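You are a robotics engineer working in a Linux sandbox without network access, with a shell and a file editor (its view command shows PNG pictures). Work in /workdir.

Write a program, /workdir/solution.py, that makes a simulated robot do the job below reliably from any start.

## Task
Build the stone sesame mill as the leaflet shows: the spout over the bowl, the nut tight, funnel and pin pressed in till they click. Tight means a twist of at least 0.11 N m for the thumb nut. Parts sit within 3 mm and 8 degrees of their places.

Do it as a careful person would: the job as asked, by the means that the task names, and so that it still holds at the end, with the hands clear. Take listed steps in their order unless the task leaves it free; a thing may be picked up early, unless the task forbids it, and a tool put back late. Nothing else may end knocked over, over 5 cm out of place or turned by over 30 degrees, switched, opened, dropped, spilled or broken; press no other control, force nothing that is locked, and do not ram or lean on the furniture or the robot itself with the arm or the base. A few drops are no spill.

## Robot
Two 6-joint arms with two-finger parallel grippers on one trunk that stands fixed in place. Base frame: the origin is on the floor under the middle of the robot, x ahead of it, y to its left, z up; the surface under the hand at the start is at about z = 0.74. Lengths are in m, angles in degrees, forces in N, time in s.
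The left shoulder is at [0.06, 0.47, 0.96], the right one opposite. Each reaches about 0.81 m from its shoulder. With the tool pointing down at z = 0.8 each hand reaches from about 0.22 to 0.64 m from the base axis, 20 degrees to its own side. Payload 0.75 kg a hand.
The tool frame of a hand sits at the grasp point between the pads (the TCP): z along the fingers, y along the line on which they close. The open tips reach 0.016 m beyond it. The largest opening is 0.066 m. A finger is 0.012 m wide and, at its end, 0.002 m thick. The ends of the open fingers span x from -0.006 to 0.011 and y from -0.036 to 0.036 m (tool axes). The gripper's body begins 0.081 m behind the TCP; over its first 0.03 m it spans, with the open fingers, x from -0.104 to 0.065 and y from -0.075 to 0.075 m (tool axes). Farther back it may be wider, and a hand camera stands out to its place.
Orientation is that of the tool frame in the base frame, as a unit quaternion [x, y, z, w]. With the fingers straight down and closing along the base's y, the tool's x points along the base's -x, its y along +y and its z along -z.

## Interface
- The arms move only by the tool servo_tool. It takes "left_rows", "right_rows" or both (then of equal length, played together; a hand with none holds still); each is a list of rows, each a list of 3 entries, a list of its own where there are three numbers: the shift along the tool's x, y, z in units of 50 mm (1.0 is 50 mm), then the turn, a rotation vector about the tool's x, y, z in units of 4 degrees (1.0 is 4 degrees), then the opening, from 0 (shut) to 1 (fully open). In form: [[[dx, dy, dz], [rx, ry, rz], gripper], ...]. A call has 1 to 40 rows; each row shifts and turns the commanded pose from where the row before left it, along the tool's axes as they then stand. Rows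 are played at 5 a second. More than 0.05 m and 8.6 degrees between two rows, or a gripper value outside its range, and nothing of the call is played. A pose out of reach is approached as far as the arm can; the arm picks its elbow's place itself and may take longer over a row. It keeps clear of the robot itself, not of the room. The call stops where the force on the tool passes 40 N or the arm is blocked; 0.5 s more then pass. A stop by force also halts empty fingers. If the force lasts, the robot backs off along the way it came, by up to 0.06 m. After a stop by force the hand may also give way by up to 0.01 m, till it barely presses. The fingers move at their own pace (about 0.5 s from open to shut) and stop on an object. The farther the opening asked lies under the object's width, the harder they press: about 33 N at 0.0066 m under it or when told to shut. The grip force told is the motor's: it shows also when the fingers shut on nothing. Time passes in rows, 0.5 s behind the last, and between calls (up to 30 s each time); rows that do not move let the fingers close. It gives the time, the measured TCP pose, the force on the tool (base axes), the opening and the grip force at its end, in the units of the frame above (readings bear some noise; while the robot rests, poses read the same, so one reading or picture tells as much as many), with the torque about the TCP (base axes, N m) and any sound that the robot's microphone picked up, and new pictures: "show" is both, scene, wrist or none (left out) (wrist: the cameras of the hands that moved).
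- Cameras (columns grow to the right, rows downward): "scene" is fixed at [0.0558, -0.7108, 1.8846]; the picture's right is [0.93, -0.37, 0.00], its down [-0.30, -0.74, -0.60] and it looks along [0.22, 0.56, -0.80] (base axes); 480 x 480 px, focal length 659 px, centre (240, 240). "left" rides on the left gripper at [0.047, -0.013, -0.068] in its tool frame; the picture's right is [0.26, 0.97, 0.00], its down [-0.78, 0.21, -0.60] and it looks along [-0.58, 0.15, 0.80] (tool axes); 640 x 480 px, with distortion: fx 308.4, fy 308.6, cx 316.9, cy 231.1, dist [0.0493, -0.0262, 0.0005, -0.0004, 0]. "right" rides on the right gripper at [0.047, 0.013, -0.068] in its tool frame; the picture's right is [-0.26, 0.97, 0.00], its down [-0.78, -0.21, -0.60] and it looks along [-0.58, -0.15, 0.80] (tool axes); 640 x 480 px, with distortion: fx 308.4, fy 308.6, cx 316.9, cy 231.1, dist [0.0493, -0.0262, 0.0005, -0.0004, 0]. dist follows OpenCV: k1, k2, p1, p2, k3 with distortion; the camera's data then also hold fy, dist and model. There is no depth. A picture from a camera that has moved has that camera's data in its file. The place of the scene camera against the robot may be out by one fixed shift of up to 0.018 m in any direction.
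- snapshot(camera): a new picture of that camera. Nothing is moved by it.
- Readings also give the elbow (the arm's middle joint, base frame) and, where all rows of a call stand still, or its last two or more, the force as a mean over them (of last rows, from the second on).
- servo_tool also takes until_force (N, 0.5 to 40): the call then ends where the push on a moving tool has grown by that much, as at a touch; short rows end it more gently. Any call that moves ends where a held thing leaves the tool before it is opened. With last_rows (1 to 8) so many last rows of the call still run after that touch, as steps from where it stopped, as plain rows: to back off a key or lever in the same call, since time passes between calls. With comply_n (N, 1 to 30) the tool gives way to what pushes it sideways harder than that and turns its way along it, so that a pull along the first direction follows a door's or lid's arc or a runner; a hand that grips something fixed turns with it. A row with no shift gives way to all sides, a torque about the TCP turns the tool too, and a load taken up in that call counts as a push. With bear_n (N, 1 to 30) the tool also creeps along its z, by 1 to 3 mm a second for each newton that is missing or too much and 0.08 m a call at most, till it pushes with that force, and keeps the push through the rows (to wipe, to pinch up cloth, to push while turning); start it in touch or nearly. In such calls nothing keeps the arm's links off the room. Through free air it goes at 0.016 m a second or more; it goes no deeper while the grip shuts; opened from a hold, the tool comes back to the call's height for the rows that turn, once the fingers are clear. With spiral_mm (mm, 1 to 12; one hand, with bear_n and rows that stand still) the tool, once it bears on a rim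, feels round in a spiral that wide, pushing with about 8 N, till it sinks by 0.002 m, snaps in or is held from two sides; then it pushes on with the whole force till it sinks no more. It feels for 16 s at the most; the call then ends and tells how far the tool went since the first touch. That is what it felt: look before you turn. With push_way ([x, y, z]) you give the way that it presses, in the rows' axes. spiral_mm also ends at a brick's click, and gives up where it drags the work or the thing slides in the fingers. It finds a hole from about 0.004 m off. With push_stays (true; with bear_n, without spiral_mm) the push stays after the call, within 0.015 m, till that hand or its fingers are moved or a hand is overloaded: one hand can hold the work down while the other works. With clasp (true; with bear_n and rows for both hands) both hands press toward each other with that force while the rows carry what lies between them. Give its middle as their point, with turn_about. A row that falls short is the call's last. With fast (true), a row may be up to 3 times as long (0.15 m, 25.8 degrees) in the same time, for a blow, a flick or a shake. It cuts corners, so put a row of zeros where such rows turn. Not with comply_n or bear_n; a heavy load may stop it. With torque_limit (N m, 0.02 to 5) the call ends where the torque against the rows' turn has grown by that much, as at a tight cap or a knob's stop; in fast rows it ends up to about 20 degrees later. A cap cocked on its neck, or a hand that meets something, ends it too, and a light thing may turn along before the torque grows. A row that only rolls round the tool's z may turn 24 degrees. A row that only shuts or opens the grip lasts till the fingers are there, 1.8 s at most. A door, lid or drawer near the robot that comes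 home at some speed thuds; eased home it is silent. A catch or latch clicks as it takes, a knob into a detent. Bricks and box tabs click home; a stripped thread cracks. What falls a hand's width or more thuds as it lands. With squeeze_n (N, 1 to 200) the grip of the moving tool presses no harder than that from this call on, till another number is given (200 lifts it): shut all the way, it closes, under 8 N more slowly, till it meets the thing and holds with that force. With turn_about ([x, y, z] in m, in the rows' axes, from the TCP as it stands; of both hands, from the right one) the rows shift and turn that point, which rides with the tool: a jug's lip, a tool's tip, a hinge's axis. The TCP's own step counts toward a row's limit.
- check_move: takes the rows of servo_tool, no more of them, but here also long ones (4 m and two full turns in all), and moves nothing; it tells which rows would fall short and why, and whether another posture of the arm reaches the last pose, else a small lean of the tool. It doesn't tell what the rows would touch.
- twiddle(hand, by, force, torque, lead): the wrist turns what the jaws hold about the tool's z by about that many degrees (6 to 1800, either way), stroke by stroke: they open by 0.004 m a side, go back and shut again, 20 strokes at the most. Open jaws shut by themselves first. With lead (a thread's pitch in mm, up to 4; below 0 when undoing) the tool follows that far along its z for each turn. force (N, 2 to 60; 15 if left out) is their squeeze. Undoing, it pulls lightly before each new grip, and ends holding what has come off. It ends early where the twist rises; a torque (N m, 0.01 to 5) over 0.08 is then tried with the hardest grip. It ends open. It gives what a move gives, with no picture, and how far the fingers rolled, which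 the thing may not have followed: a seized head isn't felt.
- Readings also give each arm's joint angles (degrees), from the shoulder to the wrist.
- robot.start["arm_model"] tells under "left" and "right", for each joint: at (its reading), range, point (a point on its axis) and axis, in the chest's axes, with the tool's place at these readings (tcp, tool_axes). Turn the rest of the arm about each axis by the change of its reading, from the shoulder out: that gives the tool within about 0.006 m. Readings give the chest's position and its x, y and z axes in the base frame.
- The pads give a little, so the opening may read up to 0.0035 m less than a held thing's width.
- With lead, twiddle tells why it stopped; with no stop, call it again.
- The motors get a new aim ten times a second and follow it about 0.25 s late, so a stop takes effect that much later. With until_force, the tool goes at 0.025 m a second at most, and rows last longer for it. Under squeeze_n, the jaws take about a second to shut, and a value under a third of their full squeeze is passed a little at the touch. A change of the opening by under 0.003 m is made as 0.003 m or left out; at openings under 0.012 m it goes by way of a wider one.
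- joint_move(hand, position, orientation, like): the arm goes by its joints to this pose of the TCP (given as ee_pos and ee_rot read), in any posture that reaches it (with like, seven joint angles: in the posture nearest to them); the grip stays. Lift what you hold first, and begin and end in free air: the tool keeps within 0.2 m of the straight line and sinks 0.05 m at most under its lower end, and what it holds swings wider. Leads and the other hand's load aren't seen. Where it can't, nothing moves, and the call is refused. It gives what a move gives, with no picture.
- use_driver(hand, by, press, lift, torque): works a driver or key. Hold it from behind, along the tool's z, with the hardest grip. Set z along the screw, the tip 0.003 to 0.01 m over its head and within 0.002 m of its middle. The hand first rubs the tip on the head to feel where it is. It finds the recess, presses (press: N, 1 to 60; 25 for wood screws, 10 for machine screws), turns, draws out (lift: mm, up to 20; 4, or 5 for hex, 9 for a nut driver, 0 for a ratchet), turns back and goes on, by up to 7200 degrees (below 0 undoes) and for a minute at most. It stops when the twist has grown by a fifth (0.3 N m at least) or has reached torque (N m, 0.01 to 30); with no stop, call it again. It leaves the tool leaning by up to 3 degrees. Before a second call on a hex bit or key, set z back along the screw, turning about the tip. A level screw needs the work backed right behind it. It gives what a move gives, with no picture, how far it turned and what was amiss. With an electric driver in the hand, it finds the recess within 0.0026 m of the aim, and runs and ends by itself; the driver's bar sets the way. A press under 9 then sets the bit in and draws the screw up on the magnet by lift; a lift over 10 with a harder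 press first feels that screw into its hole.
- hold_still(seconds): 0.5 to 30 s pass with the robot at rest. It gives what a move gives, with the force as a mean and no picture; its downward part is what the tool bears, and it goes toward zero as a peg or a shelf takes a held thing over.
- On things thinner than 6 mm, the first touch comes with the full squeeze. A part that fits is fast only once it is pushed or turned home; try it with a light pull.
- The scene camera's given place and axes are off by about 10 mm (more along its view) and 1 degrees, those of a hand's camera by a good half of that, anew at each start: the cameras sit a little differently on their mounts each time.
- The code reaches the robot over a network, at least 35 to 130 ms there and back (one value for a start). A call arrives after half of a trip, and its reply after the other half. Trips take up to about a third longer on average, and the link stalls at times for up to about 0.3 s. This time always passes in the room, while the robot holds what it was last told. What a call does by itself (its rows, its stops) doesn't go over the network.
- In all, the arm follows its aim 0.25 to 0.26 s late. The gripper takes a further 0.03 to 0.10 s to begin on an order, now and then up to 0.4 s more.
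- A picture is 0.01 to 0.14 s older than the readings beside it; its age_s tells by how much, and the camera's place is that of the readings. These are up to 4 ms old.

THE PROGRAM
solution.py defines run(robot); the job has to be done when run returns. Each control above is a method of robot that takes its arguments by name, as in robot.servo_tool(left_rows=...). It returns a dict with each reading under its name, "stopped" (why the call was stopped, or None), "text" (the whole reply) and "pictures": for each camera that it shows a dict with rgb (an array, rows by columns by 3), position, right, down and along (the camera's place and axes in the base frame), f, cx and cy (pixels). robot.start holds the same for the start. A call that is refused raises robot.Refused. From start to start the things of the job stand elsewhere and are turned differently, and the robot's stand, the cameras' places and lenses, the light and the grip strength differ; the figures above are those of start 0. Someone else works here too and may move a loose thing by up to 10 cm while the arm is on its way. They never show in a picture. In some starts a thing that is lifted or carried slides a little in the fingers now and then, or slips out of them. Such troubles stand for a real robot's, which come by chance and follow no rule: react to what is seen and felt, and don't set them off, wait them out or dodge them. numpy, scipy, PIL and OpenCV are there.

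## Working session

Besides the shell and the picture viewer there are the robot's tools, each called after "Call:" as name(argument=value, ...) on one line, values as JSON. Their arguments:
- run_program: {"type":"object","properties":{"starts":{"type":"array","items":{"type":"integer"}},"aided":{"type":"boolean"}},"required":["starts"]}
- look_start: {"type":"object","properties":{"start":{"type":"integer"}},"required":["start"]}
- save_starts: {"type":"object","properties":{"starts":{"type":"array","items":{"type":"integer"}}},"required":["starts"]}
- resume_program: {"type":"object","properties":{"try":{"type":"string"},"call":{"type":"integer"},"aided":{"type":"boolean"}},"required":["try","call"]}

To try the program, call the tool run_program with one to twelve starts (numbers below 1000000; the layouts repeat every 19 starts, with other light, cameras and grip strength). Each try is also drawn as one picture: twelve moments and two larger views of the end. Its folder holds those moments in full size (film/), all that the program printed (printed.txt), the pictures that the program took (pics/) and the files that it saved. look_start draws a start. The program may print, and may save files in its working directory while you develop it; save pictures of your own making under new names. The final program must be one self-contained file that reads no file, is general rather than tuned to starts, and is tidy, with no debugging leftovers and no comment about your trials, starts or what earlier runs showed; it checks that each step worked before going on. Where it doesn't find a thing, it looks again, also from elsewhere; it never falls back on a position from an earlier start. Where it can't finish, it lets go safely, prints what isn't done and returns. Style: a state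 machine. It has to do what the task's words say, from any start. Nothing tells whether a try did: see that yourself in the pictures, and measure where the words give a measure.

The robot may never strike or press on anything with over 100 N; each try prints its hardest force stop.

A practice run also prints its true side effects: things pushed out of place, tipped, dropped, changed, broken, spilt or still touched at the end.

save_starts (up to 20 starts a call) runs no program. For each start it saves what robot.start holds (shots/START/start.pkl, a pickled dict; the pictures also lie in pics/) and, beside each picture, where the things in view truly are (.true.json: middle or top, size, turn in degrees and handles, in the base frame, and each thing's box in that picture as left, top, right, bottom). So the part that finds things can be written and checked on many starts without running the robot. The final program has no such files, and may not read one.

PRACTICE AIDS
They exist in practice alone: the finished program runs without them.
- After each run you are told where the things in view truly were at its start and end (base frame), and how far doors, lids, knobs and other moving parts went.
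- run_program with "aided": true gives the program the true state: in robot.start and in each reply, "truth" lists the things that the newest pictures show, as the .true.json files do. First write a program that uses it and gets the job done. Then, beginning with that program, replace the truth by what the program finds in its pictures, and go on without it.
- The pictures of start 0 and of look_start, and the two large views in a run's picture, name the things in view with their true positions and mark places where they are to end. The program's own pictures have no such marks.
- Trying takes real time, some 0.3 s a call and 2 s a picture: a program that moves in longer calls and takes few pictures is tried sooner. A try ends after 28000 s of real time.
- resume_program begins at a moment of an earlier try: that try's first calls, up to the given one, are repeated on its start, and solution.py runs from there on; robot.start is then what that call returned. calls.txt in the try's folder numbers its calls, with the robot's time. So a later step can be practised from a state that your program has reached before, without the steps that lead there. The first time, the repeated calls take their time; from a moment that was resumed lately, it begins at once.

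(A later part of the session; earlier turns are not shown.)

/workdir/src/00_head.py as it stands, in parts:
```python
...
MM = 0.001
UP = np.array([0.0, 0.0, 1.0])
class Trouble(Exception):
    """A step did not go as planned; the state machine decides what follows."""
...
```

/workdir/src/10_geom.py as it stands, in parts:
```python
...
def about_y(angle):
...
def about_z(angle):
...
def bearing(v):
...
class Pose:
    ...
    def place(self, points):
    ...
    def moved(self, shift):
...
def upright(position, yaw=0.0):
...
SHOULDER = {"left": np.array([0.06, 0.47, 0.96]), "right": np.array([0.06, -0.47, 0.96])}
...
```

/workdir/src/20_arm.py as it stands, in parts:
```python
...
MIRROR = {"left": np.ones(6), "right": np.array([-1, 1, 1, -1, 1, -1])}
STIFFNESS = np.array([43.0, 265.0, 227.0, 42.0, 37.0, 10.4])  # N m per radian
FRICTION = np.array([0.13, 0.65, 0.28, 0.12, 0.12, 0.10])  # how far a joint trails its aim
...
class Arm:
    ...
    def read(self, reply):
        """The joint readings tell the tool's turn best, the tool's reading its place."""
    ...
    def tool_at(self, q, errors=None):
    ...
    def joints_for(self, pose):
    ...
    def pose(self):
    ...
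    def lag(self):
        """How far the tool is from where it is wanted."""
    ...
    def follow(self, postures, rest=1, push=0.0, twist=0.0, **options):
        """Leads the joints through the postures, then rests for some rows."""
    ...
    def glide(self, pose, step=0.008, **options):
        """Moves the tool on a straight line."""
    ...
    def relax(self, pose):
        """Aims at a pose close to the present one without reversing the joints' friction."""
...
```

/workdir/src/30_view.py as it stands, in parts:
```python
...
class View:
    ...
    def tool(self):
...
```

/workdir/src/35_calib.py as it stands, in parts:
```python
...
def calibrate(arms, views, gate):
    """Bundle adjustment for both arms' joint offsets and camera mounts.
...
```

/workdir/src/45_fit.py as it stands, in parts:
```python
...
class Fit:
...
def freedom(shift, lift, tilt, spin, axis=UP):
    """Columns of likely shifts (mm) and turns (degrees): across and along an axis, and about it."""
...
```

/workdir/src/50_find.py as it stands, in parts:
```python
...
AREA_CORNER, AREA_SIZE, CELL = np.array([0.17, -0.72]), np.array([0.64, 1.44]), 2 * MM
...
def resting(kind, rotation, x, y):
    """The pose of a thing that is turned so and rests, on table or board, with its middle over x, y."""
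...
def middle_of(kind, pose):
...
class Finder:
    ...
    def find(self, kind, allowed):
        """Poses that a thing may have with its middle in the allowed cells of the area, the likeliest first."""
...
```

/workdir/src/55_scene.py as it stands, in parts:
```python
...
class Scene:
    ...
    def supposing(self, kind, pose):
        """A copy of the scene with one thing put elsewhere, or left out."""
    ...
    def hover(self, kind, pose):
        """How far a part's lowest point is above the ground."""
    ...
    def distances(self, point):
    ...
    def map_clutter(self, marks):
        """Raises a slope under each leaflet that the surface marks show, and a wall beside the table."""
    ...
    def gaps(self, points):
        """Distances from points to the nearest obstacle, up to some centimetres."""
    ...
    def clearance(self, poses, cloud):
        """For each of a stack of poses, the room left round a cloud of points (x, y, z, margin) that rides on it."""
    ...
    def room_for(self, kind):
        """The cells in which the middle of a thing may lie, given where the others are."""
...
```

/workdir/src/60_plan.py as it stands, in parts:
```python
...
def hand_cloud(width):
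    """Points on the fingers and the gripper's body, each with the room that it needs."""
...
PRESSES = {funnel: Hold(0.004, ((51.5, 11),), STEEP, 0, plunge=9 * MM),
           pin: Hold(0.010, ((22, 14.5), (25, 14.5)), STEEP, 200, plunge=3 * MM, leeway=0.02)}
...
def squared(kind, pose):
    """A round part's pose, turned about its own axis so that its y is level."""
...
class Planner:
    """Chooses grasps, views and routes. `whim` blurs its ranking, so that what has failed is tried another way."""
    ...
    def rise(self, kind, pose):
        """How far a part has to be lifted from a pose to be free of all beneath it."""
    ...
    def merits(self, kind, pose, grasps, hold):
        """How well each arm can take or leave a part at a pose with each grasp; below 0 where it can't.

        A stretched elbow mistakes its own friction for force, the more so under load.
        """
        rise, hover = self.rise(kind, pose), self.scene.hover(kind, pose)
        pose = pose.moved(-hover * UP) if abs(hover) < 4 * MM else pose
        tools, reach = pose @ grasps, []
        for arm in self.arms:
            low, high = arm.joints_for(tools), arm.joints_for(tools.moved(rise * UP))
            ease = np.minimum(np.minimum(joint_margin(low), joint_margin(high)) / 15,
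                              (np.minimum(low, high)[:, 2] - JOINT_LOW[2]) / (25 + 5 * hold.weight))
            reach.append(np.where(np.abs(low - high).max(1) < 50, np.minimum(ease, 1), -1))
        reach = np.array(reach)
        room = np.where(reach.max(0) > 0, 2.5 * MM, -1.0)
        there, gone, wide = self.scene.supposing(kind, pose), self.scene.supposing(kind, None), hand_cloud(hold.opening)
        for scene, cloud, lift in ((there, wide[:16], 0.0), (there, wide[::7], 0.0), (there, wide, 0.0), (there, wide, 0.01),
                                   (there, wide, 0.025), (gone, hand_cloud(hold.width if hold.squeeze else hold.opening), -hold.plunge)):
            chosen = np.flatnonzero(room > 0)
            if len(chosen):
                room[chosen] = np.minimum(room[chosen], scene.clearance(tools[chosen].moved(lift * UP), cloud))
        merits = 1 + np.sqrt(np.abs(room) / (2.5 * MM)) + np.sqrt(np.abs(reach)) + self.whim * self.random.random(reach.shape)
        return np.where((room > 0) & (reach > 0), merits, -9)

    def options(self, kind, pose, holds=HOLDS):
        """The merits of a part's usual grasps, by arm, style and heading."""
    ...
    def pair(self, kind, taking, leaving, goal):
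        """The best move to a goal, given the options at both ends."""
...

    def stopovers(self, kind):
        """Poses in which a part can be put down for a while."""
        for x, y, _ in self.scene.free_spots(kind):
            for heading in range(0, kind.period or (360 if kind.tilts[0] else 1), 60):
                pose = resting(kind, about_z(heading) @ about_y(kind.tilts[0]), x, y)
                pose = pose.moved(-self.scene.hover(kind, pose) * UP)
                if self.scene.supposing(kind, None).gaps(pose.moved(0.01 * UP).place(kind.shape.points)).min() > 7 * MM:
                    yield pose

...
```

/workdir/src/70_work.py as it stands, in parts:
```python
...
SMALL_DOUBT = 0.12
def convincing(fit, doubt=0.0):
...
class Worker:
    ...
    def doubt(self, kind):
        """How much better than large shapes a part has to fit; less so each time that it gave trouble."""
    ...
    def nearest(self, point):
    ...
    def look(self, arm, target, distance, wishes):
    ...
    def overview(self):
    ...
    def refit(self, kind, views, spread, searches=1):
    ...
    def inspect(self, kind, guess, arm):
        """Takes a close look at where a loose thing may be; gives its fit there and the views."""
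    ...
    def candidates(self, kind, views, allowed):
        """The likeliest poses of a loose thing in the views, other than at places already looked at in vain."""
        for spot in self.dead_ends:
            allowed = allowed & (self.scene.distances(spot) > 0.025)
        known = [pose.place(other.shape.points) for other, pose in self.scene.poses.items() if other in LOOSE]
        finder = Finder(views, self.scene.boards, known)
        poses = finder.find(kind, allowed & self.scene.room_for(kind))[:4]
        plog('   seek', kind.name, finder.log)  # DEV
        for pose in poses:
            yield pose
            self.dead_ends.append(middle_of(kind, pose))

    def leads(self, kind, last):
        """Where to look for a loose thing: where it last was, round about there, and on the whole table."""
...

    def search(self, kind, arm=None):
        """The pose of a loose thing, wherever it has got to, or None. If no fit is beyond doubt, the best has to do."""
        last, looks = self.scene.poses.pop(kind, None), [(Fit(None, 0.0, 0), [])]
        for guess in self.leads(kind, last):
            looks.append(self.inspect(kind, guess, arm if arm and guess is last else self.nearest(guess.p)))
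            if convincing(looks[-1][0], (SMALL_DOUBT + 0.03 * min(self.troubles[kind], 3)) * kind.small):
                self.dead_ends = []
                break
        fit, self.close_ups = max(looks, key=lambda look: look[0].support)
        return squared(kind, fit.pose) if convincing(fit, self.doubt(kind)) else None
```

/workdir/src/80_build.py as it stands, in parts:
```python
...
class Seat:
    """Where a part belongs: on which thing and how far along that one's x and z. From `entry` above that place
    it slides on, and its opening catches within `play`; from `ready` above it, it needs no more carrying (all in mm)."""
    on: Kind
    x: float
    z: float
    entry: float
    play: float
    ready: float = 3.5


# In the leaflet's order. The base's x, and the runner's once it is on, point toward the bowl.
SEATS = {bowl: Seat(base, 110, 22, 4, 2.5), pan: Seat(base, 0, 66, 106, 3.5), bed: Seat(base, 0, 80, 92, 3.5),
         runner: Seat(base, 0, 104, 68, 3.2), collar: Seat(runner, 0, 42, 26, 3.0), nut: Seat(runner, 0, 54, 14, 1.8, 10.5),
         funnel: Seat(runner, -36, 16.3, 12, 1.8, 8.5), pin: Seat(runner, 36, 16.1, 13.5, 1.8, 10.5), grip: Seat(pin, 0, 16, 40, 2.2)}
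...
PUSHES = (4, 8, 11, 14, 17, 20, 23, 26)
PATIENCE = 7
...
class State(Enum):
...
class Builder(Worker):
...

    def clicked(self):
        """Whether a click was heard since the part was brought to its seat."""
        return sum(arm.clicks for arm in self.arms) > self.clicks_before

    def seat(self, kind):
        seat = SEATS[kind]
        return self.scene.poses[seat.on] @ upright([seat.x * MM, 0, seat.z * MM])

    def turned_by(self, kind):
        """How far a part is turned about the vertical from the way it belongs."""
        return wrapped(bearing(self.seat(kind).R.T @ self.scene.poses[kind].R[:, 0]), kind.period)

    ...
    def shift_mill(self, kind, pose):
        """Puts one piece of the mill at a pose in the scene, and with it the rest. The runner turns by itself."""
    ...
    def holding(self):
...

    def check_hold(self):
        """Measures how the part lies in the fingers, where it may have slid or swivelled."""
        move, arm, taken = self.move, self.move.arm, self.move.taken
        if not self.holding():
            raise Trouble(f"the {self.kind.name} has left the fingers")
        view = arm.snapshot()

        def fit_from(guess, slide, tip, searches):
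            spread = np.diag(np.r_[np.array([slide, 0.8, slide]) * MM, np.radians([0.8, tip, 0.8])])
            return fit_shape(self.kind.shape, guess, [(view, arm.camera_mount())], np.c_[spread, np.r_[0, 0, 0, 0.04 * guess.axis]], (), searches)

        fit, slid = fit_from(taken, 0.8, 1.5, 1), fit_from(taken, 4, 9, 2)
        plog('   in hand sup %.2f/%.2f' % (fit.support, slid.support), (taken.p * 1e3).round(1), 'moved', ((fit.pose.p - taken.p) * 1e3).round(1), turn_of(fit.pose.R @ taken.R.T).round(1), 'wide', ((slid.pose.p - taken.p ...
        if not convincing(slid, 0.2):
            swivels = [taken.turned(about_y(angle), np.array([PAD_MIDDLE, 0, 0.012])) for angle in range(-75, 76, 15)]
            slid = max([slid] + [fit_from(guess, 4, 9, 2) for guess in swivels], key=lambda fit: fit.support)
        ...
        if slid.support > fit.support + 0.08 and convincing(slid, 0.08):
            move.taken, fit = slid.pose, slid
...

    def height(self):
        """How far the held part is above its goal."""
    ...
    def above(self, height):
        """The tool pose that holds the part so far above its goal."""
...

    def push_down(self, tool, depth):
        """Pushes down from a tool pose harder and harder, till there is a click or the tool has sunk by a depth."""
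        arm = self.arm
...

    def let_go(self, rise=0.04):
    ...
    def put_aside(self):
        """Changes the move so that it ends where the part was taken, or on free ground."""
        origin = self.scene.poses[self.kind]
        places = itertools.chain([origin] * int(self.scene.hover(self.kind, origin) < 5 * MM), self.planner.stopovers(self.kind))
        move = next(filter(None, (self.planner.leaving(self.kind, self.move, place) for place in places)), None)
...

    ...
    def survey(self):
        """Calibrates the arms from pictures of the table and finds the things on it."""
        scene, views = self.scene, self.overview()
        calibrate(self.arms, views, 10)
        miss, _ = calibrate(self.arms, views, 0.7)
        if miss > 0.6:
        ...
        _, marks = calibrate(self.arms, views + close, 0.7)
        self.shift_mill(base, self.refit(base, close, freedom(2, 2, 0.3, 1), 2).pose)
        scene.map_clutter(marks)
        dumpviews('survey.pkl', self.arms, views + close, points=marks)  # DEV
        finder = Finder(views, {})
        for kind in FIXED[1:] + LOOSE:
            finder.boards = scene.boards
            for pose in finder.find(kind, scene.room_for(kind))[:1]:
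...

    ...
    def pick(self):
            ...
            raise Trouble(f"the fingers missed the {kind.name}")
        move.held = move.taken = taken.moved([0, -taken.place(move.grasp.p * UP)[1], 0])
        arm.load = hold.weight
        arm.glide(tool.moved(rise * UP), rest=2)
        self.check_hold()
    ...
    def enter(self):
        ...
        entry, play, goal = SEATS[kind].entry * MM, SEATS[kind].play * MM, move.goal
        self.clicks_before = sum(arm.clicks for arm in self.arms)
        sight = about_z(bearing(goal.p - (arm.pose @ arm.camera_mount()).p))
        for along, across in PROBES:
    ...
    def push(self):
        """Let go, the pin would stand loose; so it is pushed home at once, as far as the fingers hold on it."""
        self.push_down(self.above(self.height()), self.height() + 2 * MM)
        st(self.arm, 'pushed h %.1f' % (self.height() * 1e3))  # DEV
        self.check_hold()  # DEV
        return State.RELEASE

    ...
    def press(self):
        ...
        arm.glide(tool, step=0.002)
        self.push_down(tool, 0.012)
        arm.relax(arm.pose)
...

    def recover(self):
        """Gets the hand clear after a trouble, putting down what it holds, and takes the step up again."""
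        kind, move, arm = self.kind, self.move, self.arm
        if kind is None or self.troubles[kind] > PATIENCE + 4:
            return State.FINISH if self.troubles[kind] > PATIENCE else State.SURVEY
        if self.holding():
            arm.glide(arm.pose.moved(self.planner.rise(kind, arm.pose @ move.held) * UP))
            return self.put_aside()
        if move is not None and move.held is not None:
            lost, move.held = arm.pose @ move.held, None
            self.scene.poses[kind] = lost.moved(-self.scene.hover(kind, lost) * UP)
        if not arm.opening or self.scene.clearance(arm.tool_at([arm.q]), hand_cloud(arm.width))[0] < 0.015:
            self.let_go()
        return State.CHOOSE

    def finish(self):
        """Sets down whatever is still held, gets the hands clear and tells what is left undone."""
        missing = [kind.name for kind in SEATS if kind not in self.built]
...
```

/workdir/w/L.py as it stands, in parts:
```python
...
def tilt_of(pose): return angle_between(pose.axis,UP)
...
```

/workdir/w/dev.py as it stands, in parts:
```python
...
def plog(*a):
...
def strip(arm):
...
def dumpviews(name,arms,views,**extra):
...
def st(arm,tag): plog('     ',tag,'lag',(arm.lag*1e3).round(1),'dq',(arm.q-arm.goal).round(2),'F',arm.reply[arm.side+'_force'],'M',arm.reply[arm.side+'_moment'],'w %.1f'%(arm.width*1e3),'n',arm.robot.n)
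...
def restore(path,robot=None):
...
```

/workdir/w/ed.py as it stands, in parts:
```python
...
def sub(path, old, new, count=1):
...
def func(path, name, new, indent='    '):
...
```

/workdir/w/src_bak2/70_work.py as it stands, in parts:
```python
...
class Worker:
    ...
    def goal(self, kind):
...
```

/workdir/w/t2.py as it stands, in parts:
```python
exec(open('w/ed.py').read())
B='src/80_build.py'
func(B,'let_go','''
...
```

```bash
cd /workdir; cp -r src w/src_bak9; cat > w/ed1.py <<'E'
exec(open('w/ed.py').read())
B='src/80_build.py'; WK='src/70_work.py'; PL='src/60_plan.py'; SC='src/55_scene.py'

# 1 push
func(B,'push_down','''
def push_down(self, tool, depth, stray):
    """Pushes down from a tool pose harder and harder, till there is a click or the tool has sunk or strayed too far."""
    arm, sag = self.arm, self.arm.sag
    for push in PUSHES:
        gone = arm.pose.p - tool.p
        if self.clicked() or -gone[2] > depth or np.hypot(*gone[:2]) > stray or arm.reply[arm.side + "_force"][2] > 31:
            break
        sways = [about_z(phase) @ [1.5 * MM, 0, 0] for phase in range(0, 360, 45) if push > 16] + [np.zeros(3)]
        arm.follow([arm.joints_for(tool.moved(sway + min(gone[2], 0) * UP)) for sway in sways], push=push, rest=2)
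        arm.sag = arm.sag - 0.6 * (arm.q - arm.goal) * WRIST
        st(arm, 'push %d sunk %.1f' % (push, -gone[2] * 1e3))  # DEV
    arm.sag = sag
''')
sub('src/20_arm.py','''STIFFNESS =''','''WRIST = np.array([0, 0, 0, 1, 1, 1])
STIFFNESS =''')
sub(B,'''        self.push_down(self.above(self.height()), self.height() + 2 * MM)
        st(self.arm, 'pushed h %.1f' % (self.height() * 1e3))  # DEV
        self.check_hold()  # DEV
''','''        self.push_down(self.above(self.height()), self.height() + 2 * MM, 3.3 * MM)
        st(self.arm, 'pushed h %.1f' % (self.height() * 1e3))  # DEV
''')
sub(B,'self.push_down(tool, 0.012)','self.push_down(tool, 0.012, 5.5 * MM)')

# 2 recover
sub(B,'''        self.clicks_before = sum(arm.clicks for arm in self.arms)
        sight =''','''        sight =''')
sub(B,'''        move.held = move.taken = taken.moved([0, -taken.place(move.grasp.p * UP)[1], 0])
        arm.load = hold.weight
''','''        move.held = move.taken = taken.moved([0, -taken.place(move.grasp.p * UP)[1], 0])
        arm.load, self.clicks_before = hold.weight, self.clicks()
''')
sub(B,'''    def clicked(self):
        """Whether a click was heard since the part was brought to its seat."""
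        return sum(arm.clicks for arm in self.arms) > self.clicks_before
''','''    def clicks(self):
        return sum(arm.clicks for arm in self.arms)

    def clicked(self):
        """Whether the part is one that clicks in, and has done so since it was picked up."""
        return self.kind in PRESSES and self.clicks() > self.clicks_before
''')
sub(B,'''    def check_hold(self):''','''    def held_fast(self):
        """Whether the part in the fingers is on its seat and has clicked in or keeps the hand from rising."""
        seated = np.linalg.norm((self.arm.pose @ self.move.held).p - self.seat(self.kind).p) < 8 * MM
        return seated and (self.clicked() or self.arm.adrift or self.arm.lag[2] < -0.012)

    def check_hold(self):''')
func(B,'recover','''
def recover(self):
    """Gets the hand clear after a trouble, putting down what it holds, and takes the step up again."""
    kind, move, arm = self.kind, self.move, self.arm
    if kind is None or self.troubles[kind] > PATIENCE + 4:
        return State.FINISH if self.troubles[kind] > PATIENCE else State.SURVEY
    if self.holding() and not self.held_fast():
        arm.glide(arm.pose.moved(self.planner.rise(kind, arm.pose @ move.held) * UP))
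        return State.RECOVER if self.held_fast() else self.put_aside()
    if move is not None and move.held is not None:
        lost, move.held = arm.pose @ move.held, None
        self.scene.poses[kind] = lost.moved(-self.scene.hover(kind, lost) * UP)
        arm.relax(arm.pose)
    if not arm.opening or self.scene.clearance(arm.tool_at([arm.q]), hand_cloud(arm.width))[0] < 0.015:
        self.let_go()
    return State.CHOOSE
''')

# 3 survey
sub(B,'''        scene, views = self.scene, self.overview()
        calibrate(self.arms, views, 10)
''','''        for arm in self.arms:
            arm.errors = np.zeros_like(arm.errors)
        scene, views = self.scene, self.overview()
        calibrate(self.arms, views, 10)
''')
sub(B,'''        self.shift_mill(base, self.refit(base, close, freedom(2, 2, 0.3, 1), 2).pose)
        scene.map_clutter(marks)
        dumpviews('survey.pkl', self.arms, views + close, points=marks)  # DEV
''','''        self.shift_mill(base, self.refit(base, close, freedom(2, 2, 0.3, 1), 2).pose)
        dumpviews('survey.pkl', self.arms, views + close, points=marks)  # DEV
        if not all(convincing(self.refit(base, [view], freedom(1, 1, 0.2, 0.5))) for view in close):
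            raise Trouble("the base isn't where it was")
        scene.map_clutter(marks)
''')

# 6 search
sub(WK,'''        for pose in poses:
            yield pose
            self.dead_ends.append(middle_of(kind, pose))
''','''        return poses
''')
sub(WK,'''        poses = finder.find(kind, allowed & self.scene.room_for(kind))[:4]
        plog('   seek', kind.name, finder.log)  # DEV
        return poses
''','''        poses = finder.find(kind, allowed & self.scene.room_for(kind))[:4]
        plog('   seek', kind.name, finder.log)  # DEV
        return poses
''')
func(WK,'search','''
def search(self, kind, arm=None):
    """The pose of a loose thing, wherever it has got to, or None. If no fit is beyond doubt, the best has to do."""
    last, looks, looked = self.scene.poses.pop(kind, None), [(Fit(None, 0.0, 0), [])], []
    for guess in self.leads(kind, last, looked):
        fit, views = self.inspect(kind, guess, arm if arm and guess is last else self.nearest(guess.p))
        looks.append((fit, views))
        if convincing(fit, (SMALL_DOUBT + 0.03 * min(self.troubles[kind], 3)) * kind.small):
            break
        if guess is not last:
            (looked if convincing(fit, 0.04) else self.dead_ends).append(middle_of(kind, guess))
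    fit, self.close_ups = max(looks, key=lambda look: look[0].support)
    if not convincing(fit, 0.5 * self.doubt(kind)):
        return None
    self.dead_ends = []
    return squared(kind, fit.pose)
''')
E
python w/ed1.py; grep -n "def leads" -B14 -A10 src/70_work.py
```

```text
95-        plog('   inspect', kind.name, arm.side, 'sup %.2f' % fit.support, 'moved', ((middle_of(kind, fit.pose) - middle_of(kind, guess)) * 1e3).round(1), 'tilt %.0f' % angle_between(fit.pose.axis, UP), 'yaw %.1f' % bearing(fit.pose.R[:, 0]), 'flecks %.3f' % fleck_depth(fit.pose, in_room(views)) if kind is runner else '', 'hover %.1f' % (1e3 * self.scene.hover(kind, fit.pose)), middle_of(kind, fit.pose).round(4), TRUTH.get(TN[kind], {}).get('centre'), TRUTH.get(TN[kind], {}).get('yaw'))  # DEV
96-        KEEP.append((kind, fit.pose, views))  # DEV
97-        return fit, views
98-
99-    def candidates(self, kind, views, allowed):
100-        """The likeliest poses of a loose thing in the views, other than at places already looked at in vain."""
101-        for spot in self.dead_ends:
102-            allowed = allowed & (self.scene.distances(spot) > 0.025)
103-        known = [pose.place(other.shape.points) for other, pose in self.scene.poses.items() if other in LOOSE]
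104-        finder = Finder(views, self.scene.boards, known)
105-        poses = finder.find(kind, allowed & self.scene.room_for(kind))[:4]
106-        plog('   seek', kind.name, finder.log)  # DEV
107-        return poses
108-
109:    def leads(self, kind, last):
110-        """Where to look for a loose thing: where it last was, round about there, and on the whole table."""
111-        if last is not None:
112-            yield last
113-            spot = np.r_[middle_of(kind, last)[:2], TABLE_TOP]
114-            views = self.look(self.nearest(spot), spot, 0.26, [(-50, 0), (0, -15), (50, 0), (0, 20)])
115-            yield from self.candidates(kind, views, self.scene.distances(spot) < 0.16)
116-        yield from self.candidates(kind, self.overview(), self.scene.table)
117-
118-def search(self, kind, arm=None):
119-    """The pose of a loose thing, wherever it has got to, or None. If no fit is beyond doubt, the best has to do."""
```

```bash
cd /workdir; cat w/ed.py; grep -n "^def " src/80_build.py src/70_work.py
```

```text
import sys
def sub(path, old, new, count=1):
    s=open(path).read()
    assert s.count(old)>=1, ('missing', path, old[:60])
    assert count!=1 or s.count(old)==1, ('ambiguous', path, old[:60])
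    open(path,'w').write(s.replace(old,new))
def func(path, name, new, indent='    '):
    "replaces the def of that name"
    import re
    s=open(path).read()
    m=re.search(r'^%sdef %s\(.*?(?=^%s\S|^\S|\Z)'%(indent,name,indent) if indent else r'^def %s\(.*?(?=^\S|\Z)'%name, s, re.S|re.M)
    assert m, name
    tail=re.search(r'\n*$', m.group(0)).group(0)
    open(path,'w').write(s[:m.start()]+new.strip('\n')+tail+s[m.end():] if new else s[:m.start()]+s[m.end():])
src/80_build.py:177:def push_down(self, tool, depth, stray):
src/80_build.py:519:def recover(self):
src/70_work.py:15:def convincing(fit, doubt=0.0):
src/70_work.py:118:def search(self, kind, arm=None):
```

```bash
cd /workdir; cp w/src_bak9/* src/; python - <<'E'
s=open('w/ed.py').read()
s=s.replace('''    s=open(path).read()
    m=re.search''','''    import textwrap
    if new and new.strip('\\n').startswith(('def','@')): new=textwrap.indent(new,indent)
    s=open(path).read()
    m=re.search''')
open('w/ed.py','w').write(s)
s=open('w/ed1.py').read()
s=s.replace('''    last, looks, looked = self.scene.poses.pop(kind, None), [(Fit(None, 0.0, 0), [])], []
    for guess in self.leads(kind, last, looked):''','''    last, looks = self.scene.poses.pop(kind, None), [(Fit(None, 0.0, 0), [])]
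    for guess in self.leads(kind, last):''')
s=s.replace('''        if guess is not last:
            (looked if convincing(fit, 0.04) else self.dead_ends).append(middle_of(kind, guess))''','''        if guess is not last and not convincing(fit, 0.04):
            self.dead_ends.append(middle_of(kind, guess))''')
open('w/ed1.py','w').write(s)
E
python w/ed1.py; grep -n "^def " src/80_build.py src/70_work.py; python -c "
exec(open('w/L.py').read())"; sed -n 1,60p src/35_calib.py | head -30
```

```text
src/70_work.py:15:def convincing(fit, doubt=0.0):
# ---------------------------------------------------------------- self-calibration

ERROR_SPREAD = np.array([1.5, 0.4, 0.5, 3.5, 1.5, 2.5, 4.0, 4.0, 4.0, 0.35, 0.35, 0.35, 0.5, 0.5, 0.5])
VIEW_SPREAD = np.array([0.2 * MM] * 3 + [np.radians(0.03)] * 3)


def feature_tracks(views, gate):
    """Surface marks seen in several views, as lists of (view number, ray at unit depth).

    Two rays may miss each other by the angle `gate`; a wide gate needs the pictures' own geometry to agree.
    """
    rays, marks = zip(*(view.features for view in views))
    cameras = [view.camera for view in views]
    directions = [unit(np.c_[r, np.ones(len(r))] @ c.R.T).astype(np.float32) for r, c in zip(rays, cameras)]
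    parent = {}

    def root(node):
        while parent.setdefault(node, node) != node:
            node = parent[node]
        return node

    for i, j in itertools.combinations(range(len(views)), 2):
        if min(len(rays[i]), len(rays[j])) < 20:
            continue
        baseline = unit(cameras[j].p - cameras[i].p).astype(np.float32)
        gap = 1 - marks[i] @ marks[j].T
        gap[np.abs(directions[i] @ np.cross(directions[j], baseline).T) > np.radians(gate)] = 1
        gap[(directions[i] @ baseline)[:, None] < directions[j] @ baseline - np.radians(gate)] = 1
        rows, best = np.arange(len(gap)), gap.argmin(1)
        nearest, mutual = gap[rows, best], gap.argmin(0)[best] == rows
```

```bash
cd /workdir; cat > w/ed2.py <<'E'
exec(open('w/ed.py').read())
B='src/80_build.py'; WK='src/70_work.py'; PL='src/60_plan.py'; SC='src/55_scene.py'
func(SC,'free_spots','''
def free_spots(self, kind, arms):
    """Places on flat ground with room for a part, the roomiest and the handiest for these arms first."""
    ground = self.ground(self.spots)
    taken = self.supposing(kind, None).gaps(np.dstack([self.spots[..., :2], ground + 6 * MM]).reshape(-1, 3)) < 2 * MM
    room = ndimage.distance_transform_edt(np.pad(self.table & ~taken.reshape(ground.shape), 1))[1:-1, 1:-1] * CELL
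    step = ndimage.distance_transform_edt(ndimage.morphological_gradient(ground, 3) < 4 * MM) * CELL
    size = max(kind.shape.radius, kind.shape.height / 2)
    foot = size if kind.tilts[0] else kind.shape.outline[1, 0]
    strain = np.max([np.abs(self.distances(SHOULDER[arm.side]) - 0.42) for arm in arms], 0)
    merit = np.minimum(room - size, 0.06) - 0.1 * self.distances(self.poses[base].p) - 0.5 * np.maximum(strain - 0.12, 0)
    merit[(room < size + 5 * MM) | (step < foot + 5 * MM)] = -1
    spots = []
    while len(spots) < 6 and merit.max() > -1:
        spots.append(self.spots[np.unravel_index(merit.argmax(), merit.shape)])
        merit[self.distances(spots[-1]) < 0.07] = -1
    return spots
''')
func(PL,'stopovers','''
def stopovers(self, kind, arms):
    """Poses in which a part can be put down for a while, within reach of these arms."""
    for x, y, _ in self.scene.free_spots(kind, arms):
        for heading in range(0, kind.period or (360 if kind.tilts[0] else 1), 60):
            pose = resting(kind, about_z(heading) @ about_y(kind.tilts[0]), x, y)
            pose = pose.moved(-self.scene.hover(kind, pose) * UP)
            if self.scene.supposing(kind, None).gaps(pose.moved(0.01 * UP).place(kind.shape.points)).min() > 7 * MM:
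                yield pose
''')
func(PL,'move','''
def move(self, kind, seat, later=None):
    """The next move of a part: to its seat, or else to a stopover from which that can be done,
    now or, if a `later` planner is given, in that one's scene."""
    taking, leaving = self.options(kind, self.scene.poses[kind]), (later or self).options(kind, seat)
    best = self.pair(kind, taking - 9 * bool(later), leaving, seat)
    arms = [self.arms[options.max((1, 2)).argmax()] for options in (taking, leaving)]
    for stopover in self.stopovers(kind, arms) if taking.max() > 0 and leaving.max() > 0 else ():
        if best.worth > (3.6 if best.to_seat else 4.2):
            break
        there = self.options(kind, stopover)
        first = self.pair(kind, taking, there, stopover)
        second = self.pair(kind, later.options(kind, stopover) if later else there, leaving, seat)
        best = max(best, replace(first, worth=min(first.worth, second.worth - 0.8), to_seat=False), key=lambda move: move.worth)
    return best if best.worth > 0 else None
''')
sub(B,'self.planner.stopovers(self.kind))','self.planner.stopovers(self.kind, [self.arm]))')
sub(B,'''    def turned_by(self, kind):''','''    def foresight(self, kind):
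        """A planner for the scene as it will be when a part's turn has come, and the part's seat there."""
        scene = self.scene.supposing(None, None)
        for part in itertools.takewhile(lambda part: part is not kind, SEATS):
            scene.poses[part] = SEATS[part].pose(scene)
        return Planner(self.arms, scene), SEATS[kind].pose(scene)

    def turned_by(self, kind):''')
sub(B,'''        seat = SEATS[kind]
        return self.scene.poses[seat.on] @ upright([seat.x * MM, 0, seat.z * MM])
''','''        return SEATS[kind].pose(self.scene)
''')
sub(B,'''    ready: float = 3.5
''','''    ready: float = 3.5

    def pose(self, scene):
        return scene.poses[self.on] @ upright([self.x * MM, 0, self.z * MM])
''')
E
python w/ed2.py
cat > w/t17.py <<'E'
exec(open('/workdir/w/L.py').read())
import time
runs=sys.argv[1:]
for r in runs:
    ck=sorted(glob.glob(f'runs/{r}/ck/*_CHOOSE_.pkl'),key=lambda s:int(s.split('/')[-1].split('_')[0]))
    if not ck: print(r,'no ck'); continue
    W,_=restore(ck[0]); out=[]; t=time.time()
    if not hasattr(W.planner,'whim'): W.planner.whim=0; W.planner.random=np.random.default_rng(0)
    for kind in SEATS:
        if kind not in W.scene.poses: out.append(kind.name[:5]+' ??'); continue
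        P,seat=W.foresight(kind); tk=P.options(kind,P.scene.poses[kind]).max(); m=P.move(kind,seat)
        s='%s %.1f/%s'%(kind.name.split()[-1][:5],tk,'NONE' if m is None else '%.1f%s%s'%(m.worth,m.arm.side[0],'' if m.to_seat else '*'))
        if m is None or tk<2.3:
            now=W.planner.options(kind,W.scene.poses[kind]).max(); m=W.planner.move(kind,seat,P)
            s+='[now %.1f %s]'%(now,'NONE' if m is None else '%.1f%s %s'%(m.worth,m.arm.side[0],m.goal.p.round(2)))
        out.append(s)
    print(r,'L%d'%(int(r.split('start')[1])%19),' | '.join(out),'%.0fs'%(time.time()-t),flush=True)
E
ls -d runs/029* runs/028* | tr '\n' ' '
export OMP_NUM_THREADS=1; (python w/t17.py 033_start5{0,1,3,4,5,7,8,9} 033_start60 033_start62 > w/o1.txt 2>&1 &) ; python w/t17.py 030_start{42,44,45,46,47,48,49} > w/o2.txt 2>&1; sleep 20; cat w/o1.txt w/o2.txt
```

```text
runs/028_start0 runs/028_start1 runs/028_start11 runs/028_start12 runs/028_start2 runs/028_start3 runs/028_start5 runs/028_start6 runs/028_start7 runs/028_start8 runs/029_start19 runs/029_start21 runs/029_start23 runs/029_start25 runs/029_start28 runs/029_start29 runs/029_start32 runs/029_start33 runs/029_start34 runs/029_start35 runs/029_start36 runs/029_start37 033_start50 L12 bowl 3.0/5.9r | pan 3.0/5.8l | stone 3.0/5.7l | stone 3.0/5.7l | colla 3.0/5.4r | nut 3.0/5.8l | funne 3.0/5.1r | pin 3.0/5.6r | grip 3.0/5.8r 9s
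033_start51 L13 bowl 3.0/5.9r | pan 3.0/5.8l | stone 3.0/5.7l | stone 3.0/5.7l | colla 3.0/5.2r | nut 3.0/5.7r | funne 3.0/4.9r* | pin 3.0/5.6r | grip 3.0/5.8r 8s
033_start53 L15 bowl 3.0/6.0r | pan 3.0/5.4l | stone 3.0/5.4l | stone 3.0/5.4l | colla 2.3/4.7r[now 2.3 5.0r [ 0.34 -0.01  0.74]] | nut 3.0/5.8r | funne 3.0/5.3r | pin 3.0/5.6r | grip 3.0/5.9r 9s
033_start54 L16 bowl 3.0/5.9r | pan 3.0/5.8l | stone 3.0/5.8l | stone 3.0/5.8l | colla 3.0/5.6r | nut 2.6/5.3r | funne -9.0/NONE[now 1.6 4.1l [0.29 0.09 0.75]] | pin -9.0/NONE[now -9.0 NONE] | grip 3.0/5.8r 16s
033_start55 L17 bowl 3.0/5.9r | pan 3.0/5.8l | stone 3.0/5.7l | stone 3.0/5.6l | colla 3.0/5.6r | nut 3.0/5.7r | funne 3.0/4.7r* | pin 2.9/5.4r | grip 3.0/5.8r 8s
033_start57 L0 bowl 3.0/5.9r | pan 3.0/5.8l | stone 3.0/5.7l | stone 3.0/5.5l | colla 3.0/5.7r | nut 3.0/5.5r | funne 2.7/4.5r* | pin 2.5/4.1r* | grip 3.0/5.9r 13s
033_start58 L1 bowl 3.0/6.0r | pan 3.0/4.2l* | stone 3.0/5.1l | stone 3.0/5.2l | colla 3.0/5.8r | nut 3.0/5.8r | funne 3.0/5.7r | pin 3.0/5.9r | grip 3.0/5.9r 11s
030_start42 L4 bowl 3.0/5.9r | pan 3.0/5.8l | stone 3.0/5.8l | stone 3.0/5.8l | colla 3.0/6.0l | nut 3.0/5.7r | funne 3.0/5.6r | pin -9.0/NONE[now -9.0 NONE] | grip 3.0/5.8r 9s
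030_start44 L6 bowl 3.0/5.7r | pan 3.0/5.7l | stone 3.0/5.5l | stone 3.0/5.5l | colla 3.0/5.5r | nut 3.0/5.8r | funne 3.0/5.6r | pin 3.0/5.5r | grip 3.0/5.6r 7s
030_start45 L7 bowl 3.0/5.9r | pan 3.0/5.8l | stone 3.0/5.8l | stone 3.0/5.8l | colla 3.0/5.5r | nut 3.0/5.7r | funne 3.0/5.1r | pin 3.0/5.6r | grip 3.0/5.8r 8s
030_start46 L8 bowl 3.0/6.0r | pan 3.0/5.5l | stone 3.0/5.3l | stone 3.0/5.3l | colla 3.0/5.8r | nut 3.0/5.8r | funne 3.0/5.7r | pin 3.0/5.7r | grip 3.0/5.9r 9s
030_start47 L9 bowl 3.0/6.0r | pan 3.0/5.8l | stone 3.0/5.8l | stone 3.0/5.7l | colla 3.0/5.7r | nut 3.0/5.8r | funne 3.0/5.7r | pin 3.0/5.6r | grip 3.0/5.9r 9s
030_start48 L10 bowl 3.0/6.0l | pan 3.0/5.8l | stone 3.0/5.7l | stone 3.0/5.6l | colla 3.0/5.8r | nut 3.0/5.9r | funne 3.0/5.7r | pin 3.0/5.5r | grip 3.0/5.9r 10s
030_start49 L11 bowl 3.0/6.0r | pan 3.0/5.8l | stone 3.0/5.6l | stone 3.0/5.6l | colla 3.0/5.8r | nut 3.0/5.8r | funne 3.0/5.6r | pin 3.0/5.6r | grip 3.0/5.9r 9s
```

```bash
cd /workdir; export OMP_NUM_THREADS=1; cat w/o1.txt | tail -3; python w/t17.py 029_start33 029_start37 029_start35 029_start32 029_start36 029_start34; grep "find handle pin" runs/033_start54/log.txt runs/030_start42/log.txt runs/029_start35/log.txt| cut -c1-330; grep -A12 "^LOCATE handle" runs/030_start42/log.txt | cut -c1-220 | head -20
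```

```text
033_start57 L0 bowl 3.0/5.9r | pan 3.0/5.8l | stone 3.0/5.7l | stone 3.0/5.5l | colla 3.0/5.7r | nut 3.0/5.5r | funne 2.7/4.5r* | pin 2.5/4.1r* | grip 3.0/5.9r 13s
033_start58 L1 bowl 3.0/6.0r | pan 3.0/4.2l* | stone 3.0/5.1l | stone 3.0/5.2l | colla 3.0/5.8r | nut 3.0/5.8r | funne 3.0/5.7r | pin 3.0/5.9r | grip 3.0/5.9r 11s
033_start59 L2 bowl 3.0/5.5r | pan 3.0/5.8l | stone 3.0/5.5l | stone 3.0/5.5l | colla 3.0/5.4r | nut 3.0/5.8l | funne 3.0/4.9r* | pin 3.0/5.6r | grip 3.0/5.8r 9s
029_start33 L14 bowl 3.0/5.9r | pan 3.0/5.8l | stone 3.0/5.8l | stone 3.0/5.7l | colla 3.0/5.6r | nut 3.0/5.7r | funne 3.0/5.0r | pin 3.0/5.6r | grip 3.0/5.8r 9s
029_start37 L18 bowl 3.0/6.0r | pan 3.0/5.5l | stone 3.0/5.4l | stone 3.0/5.4l | colla 3.0/5.8r | nut 3.0/5.8r | funne 3.0/5.3r | pin 2.3/3.8r* | grip 3.0/5.9r 12s
029_start35 L16 bowl 3.0/5.9r | pan 3.0/5.8l | stone 3.0/5.8l | stone 3.0/5.8l | colla 3.0/5.6r | nut 2.6/5.3r | funne -9.0/NONE[now 1.6 4.1l [0.29 0.09 0.75]] | pin 3.0/5.6r | grip 3.0/5.8r 15s
029_start32 L13 bowl 3.0/5.9r | pan 3.0/5.8l | stone 3.0/5.7l | stone 3.0/5.7l | colla 3.0/5.2r | nut 3.0/5.7r | funne 3.0/4.9r* | pin 3.0/5.6r | grip 3.0/5.8r 8s
029_start36 L17 bowl 3.0/5.9r | pan 3.0/5.8l | stone 3.0/5.7l | stone 3.0/5.6l | colla 3.0/5.6r | nut 3.0/5.8r | funne 3.0/4.7r* | pin 2.9/5.4r | grip 3.0/5.8r 8s
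029_start34 L15 bowl 3.0/6.0r | pan 3.0/5.4l | stone 3.0/5.4l | stone 3.0/5.4l | colla 3.0/5.8r | nut 3.0/5.8r | funne 3.0/5.3r | pin 2.8/5.2r | grip 3.0/5.9r 8s
runs/033_start54/log.txt:   find handle pin [([0.423, -0.269, 0.75], 0.442, 0.31, 0.204), ([0.55, 0.248, 0.744], 0.188, 0.43, 0.187), ([0.559, 0.247, 0.748], 0.196, 0.21, 0.095)] [0.42, -0.27, 0.756]
runs/030_start42/log.txt:   find handle pin [([0.414, -0.151, 0.749], 0.427, 0.54, 0.353), ([0.337, -0.33, 0.757], 0.305, 0.2, 0.112), ([0.48, -0.339, 0.748], 0.248, 0.14, 0.068)] [0.411, -0.151, 0.756]
runs/029_start35/log.txt:   find handle pin [([0.425, -0.269, 0.756], 0.429, 0.46, 0.302), ([0.351, -0.336, 0.744], 0.223, 0.21, 0.101)] [0.42, -0.27, 0.756]
LOCATE handle pin n 558 t 1359
   inspect handle pin right sup 0.69 moved [-2.5 -0.5  5.3] tilt 96 yaw 122.8  hover -0.5 [ 0.4111 -0.152   0.7541] [0.411, -0.151, 0.756] -120.0
PLAN handle pin n 563 t 1368
   move 5.6 right True lean 85 [-14.2   0.   38.3]
AIM handle pin n 563 t 1369
   refit runner stone sup 0.49 n 229 moved [0.1 0.1 0.2] [-0.1  0.   0.9]
   runner turned by -0.0
PICK handle pin n 567 t 1377
   refit base sup 0.48 n 73 moved [-0.8 -0.8  0.5] [-0.1 -0.  -0.3]
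   refit handle pin sup 0.55 n 64 moved [ 0.5  0.7 -0.5] [-0.2 -0.2  1. ]
   refit handle pin sup 0.63 n 219 moved [-0.2  0.  -0. ] [-0.1 -0.   0.4]
      down 14 lag [-1.8  0.2 -0.1] dq [ 0.07  0.07 -0.09  0.12  0.49  0.19] F [-6.6, -6.2, 3.8] M [0.01, 0.15, -0.04] w 20.9 n 572
      down 0 lag [-1.   2.3  0.8] dq [ 0.19  0.01 -0.18  0.3   0.19 -0.37] F [-1.9, -0.7, 3.8] M [-0.16, 0.27, 0.13] w 20.9 n 573
--
LOCATE handle pin n 583 t 1400
   inspect handle pin right sup 0.18 moved [ -5.8  -2.2 -12.9] tilt 95 yaw -135.2  hover -0.5 [ 0.4669 -0.1631  0.7543] [0.47, -0.183, 0.756] -107.0
   seek handle pin [([0.47, -0.184, 0.754], 0.419, 0.57, 0.366)]
   inspect handle pin right sup 0.65 moved [-0.  -0.1 -0.1] tilt 96 yaw 138.8  hover -0.6 [ 0.4701 -0.1842  0.7539] [0.47, -0.183, 0.756] -107.0
PLAN handle pin n 600 t 1430
   move 5.7 right True lean 85 [-14.2   0.   38.3]
```

```bash
cd /workdir; export OMP_NUM_THREADS=1; python w/t12.py; python - <<'E'
exec(open('w/L.py').read())
W,s=restore('runs/033_start54/ck/547_PLAN_funnel.pkl')
print({k.name:(p.p.round(3).tolist(),round(bearing(p.R[:,0])),round(tilt_of(p))) for k,p in W.scene.poses.items()}); print(W.scene.poses[funnel].axis)
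E
ls runs/033_start54 runs/033_start54/film
```

```text
rise 0.034
left 2017
  built 0
  bare 40
     lean -34 spot 1 head 190 [-41.  76.  36.  17.  32. -42.] [-41.  72.  36.  16.  35. -41.] room 1.8 [ 0.55 -0.28 -0.79]
     lean -42 spot 2 head 210 [-36.  75.  37. -16.  32. -25.] [-36.  71.  37. -15.  35. -27.] room 1.3 [ 0.39 -0.48 -0.79]
     lean -38 spot 1 head 200 [-39.  76.  35.   1.  32. -35.] [-39.  72.  36.   1.  35. -35.] room 3.4 [ 0.47 -0.37 -0.8 ]
     lean -42 spot 1 head 210 [-36.  76.  35. -16.  33. -26.] [-36.  72.  36. -15.  36. -27.] room 0.4 [ 0.39 -0.48 -0.79]
     lean -30 spot 0 head 180 [-43.  77.  35.  32.  33. -48.] [-43.  73.  36.  30.  36. -46.] room 0.7 [ 0.63 -0.2  -0.75]
     lean -34 spot 2 head 190 [-41.  75.  37.  18.  32. -43.] [-41.  71.  38.  17.  35. -41.] room 3.3 [ 0.55 -0.28 -0.79]
     lean -38 spot 2 head 200 [-39.  75.  37.   1.  32. -35.] [-39.  71.  38.   1.  35. -35.] room 4.3 [ 0.47 -0.37 -0.8 ]
     lean -34 spot 0 head 190 [-41.  77.  34.  17.  33. -42.] [-41.  73.  35.  16.  36. -41.] room 0.5 [ 0.55 -0.28 -0.79]
right 445
  built 0
  bare 0
{'base': ([0.459, 0.091, 0.74], -91, 0), 'fittings board': ([0.456, -0.216, 0.741], -90, 0), 'millstone board': ([0.451, 0.38, 0.74], 86, 0), 'wooden grip': ([0.487, -0.298, 0.749], 85, 0), 'handle pin': ([0.434, -0.294, 0.749], 115, 88), 'bowl': ([0.457, -0.019, 0.762], -91, 0), 'catch pan': ([0.459, 0.091, 0.806], -91, 0), 'furrowed stone': ([0.459, 0.091, 0.82], -91, 0), 'runner stone': ([0.459, 0.091, 0.844], -90, 0), 'brass collar': ([0.459, 0.091, 0.886], -90, 0), 'thumb nut': ([0.459, 0.091, 0.898], -90, 0), 'funnel': ([0.647, 0.025, 0.747], 162, 71)}
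[-0.9018  0.2917  0.3188]
runs/033_start54:
calls.txt
ck
film
film.png
log.txt
pics
printed.txt
solution.py
survey.pkl
v.pkl

runs/033_start54/film:
00_0s.png
01_42s.png
02_100s.png
03_161s.png
04_221s.png
05_294s.png
06_422s.png
07_578s.png
08_724s.png
09_848s.png
10_1010s.png
11_1087s.png
```

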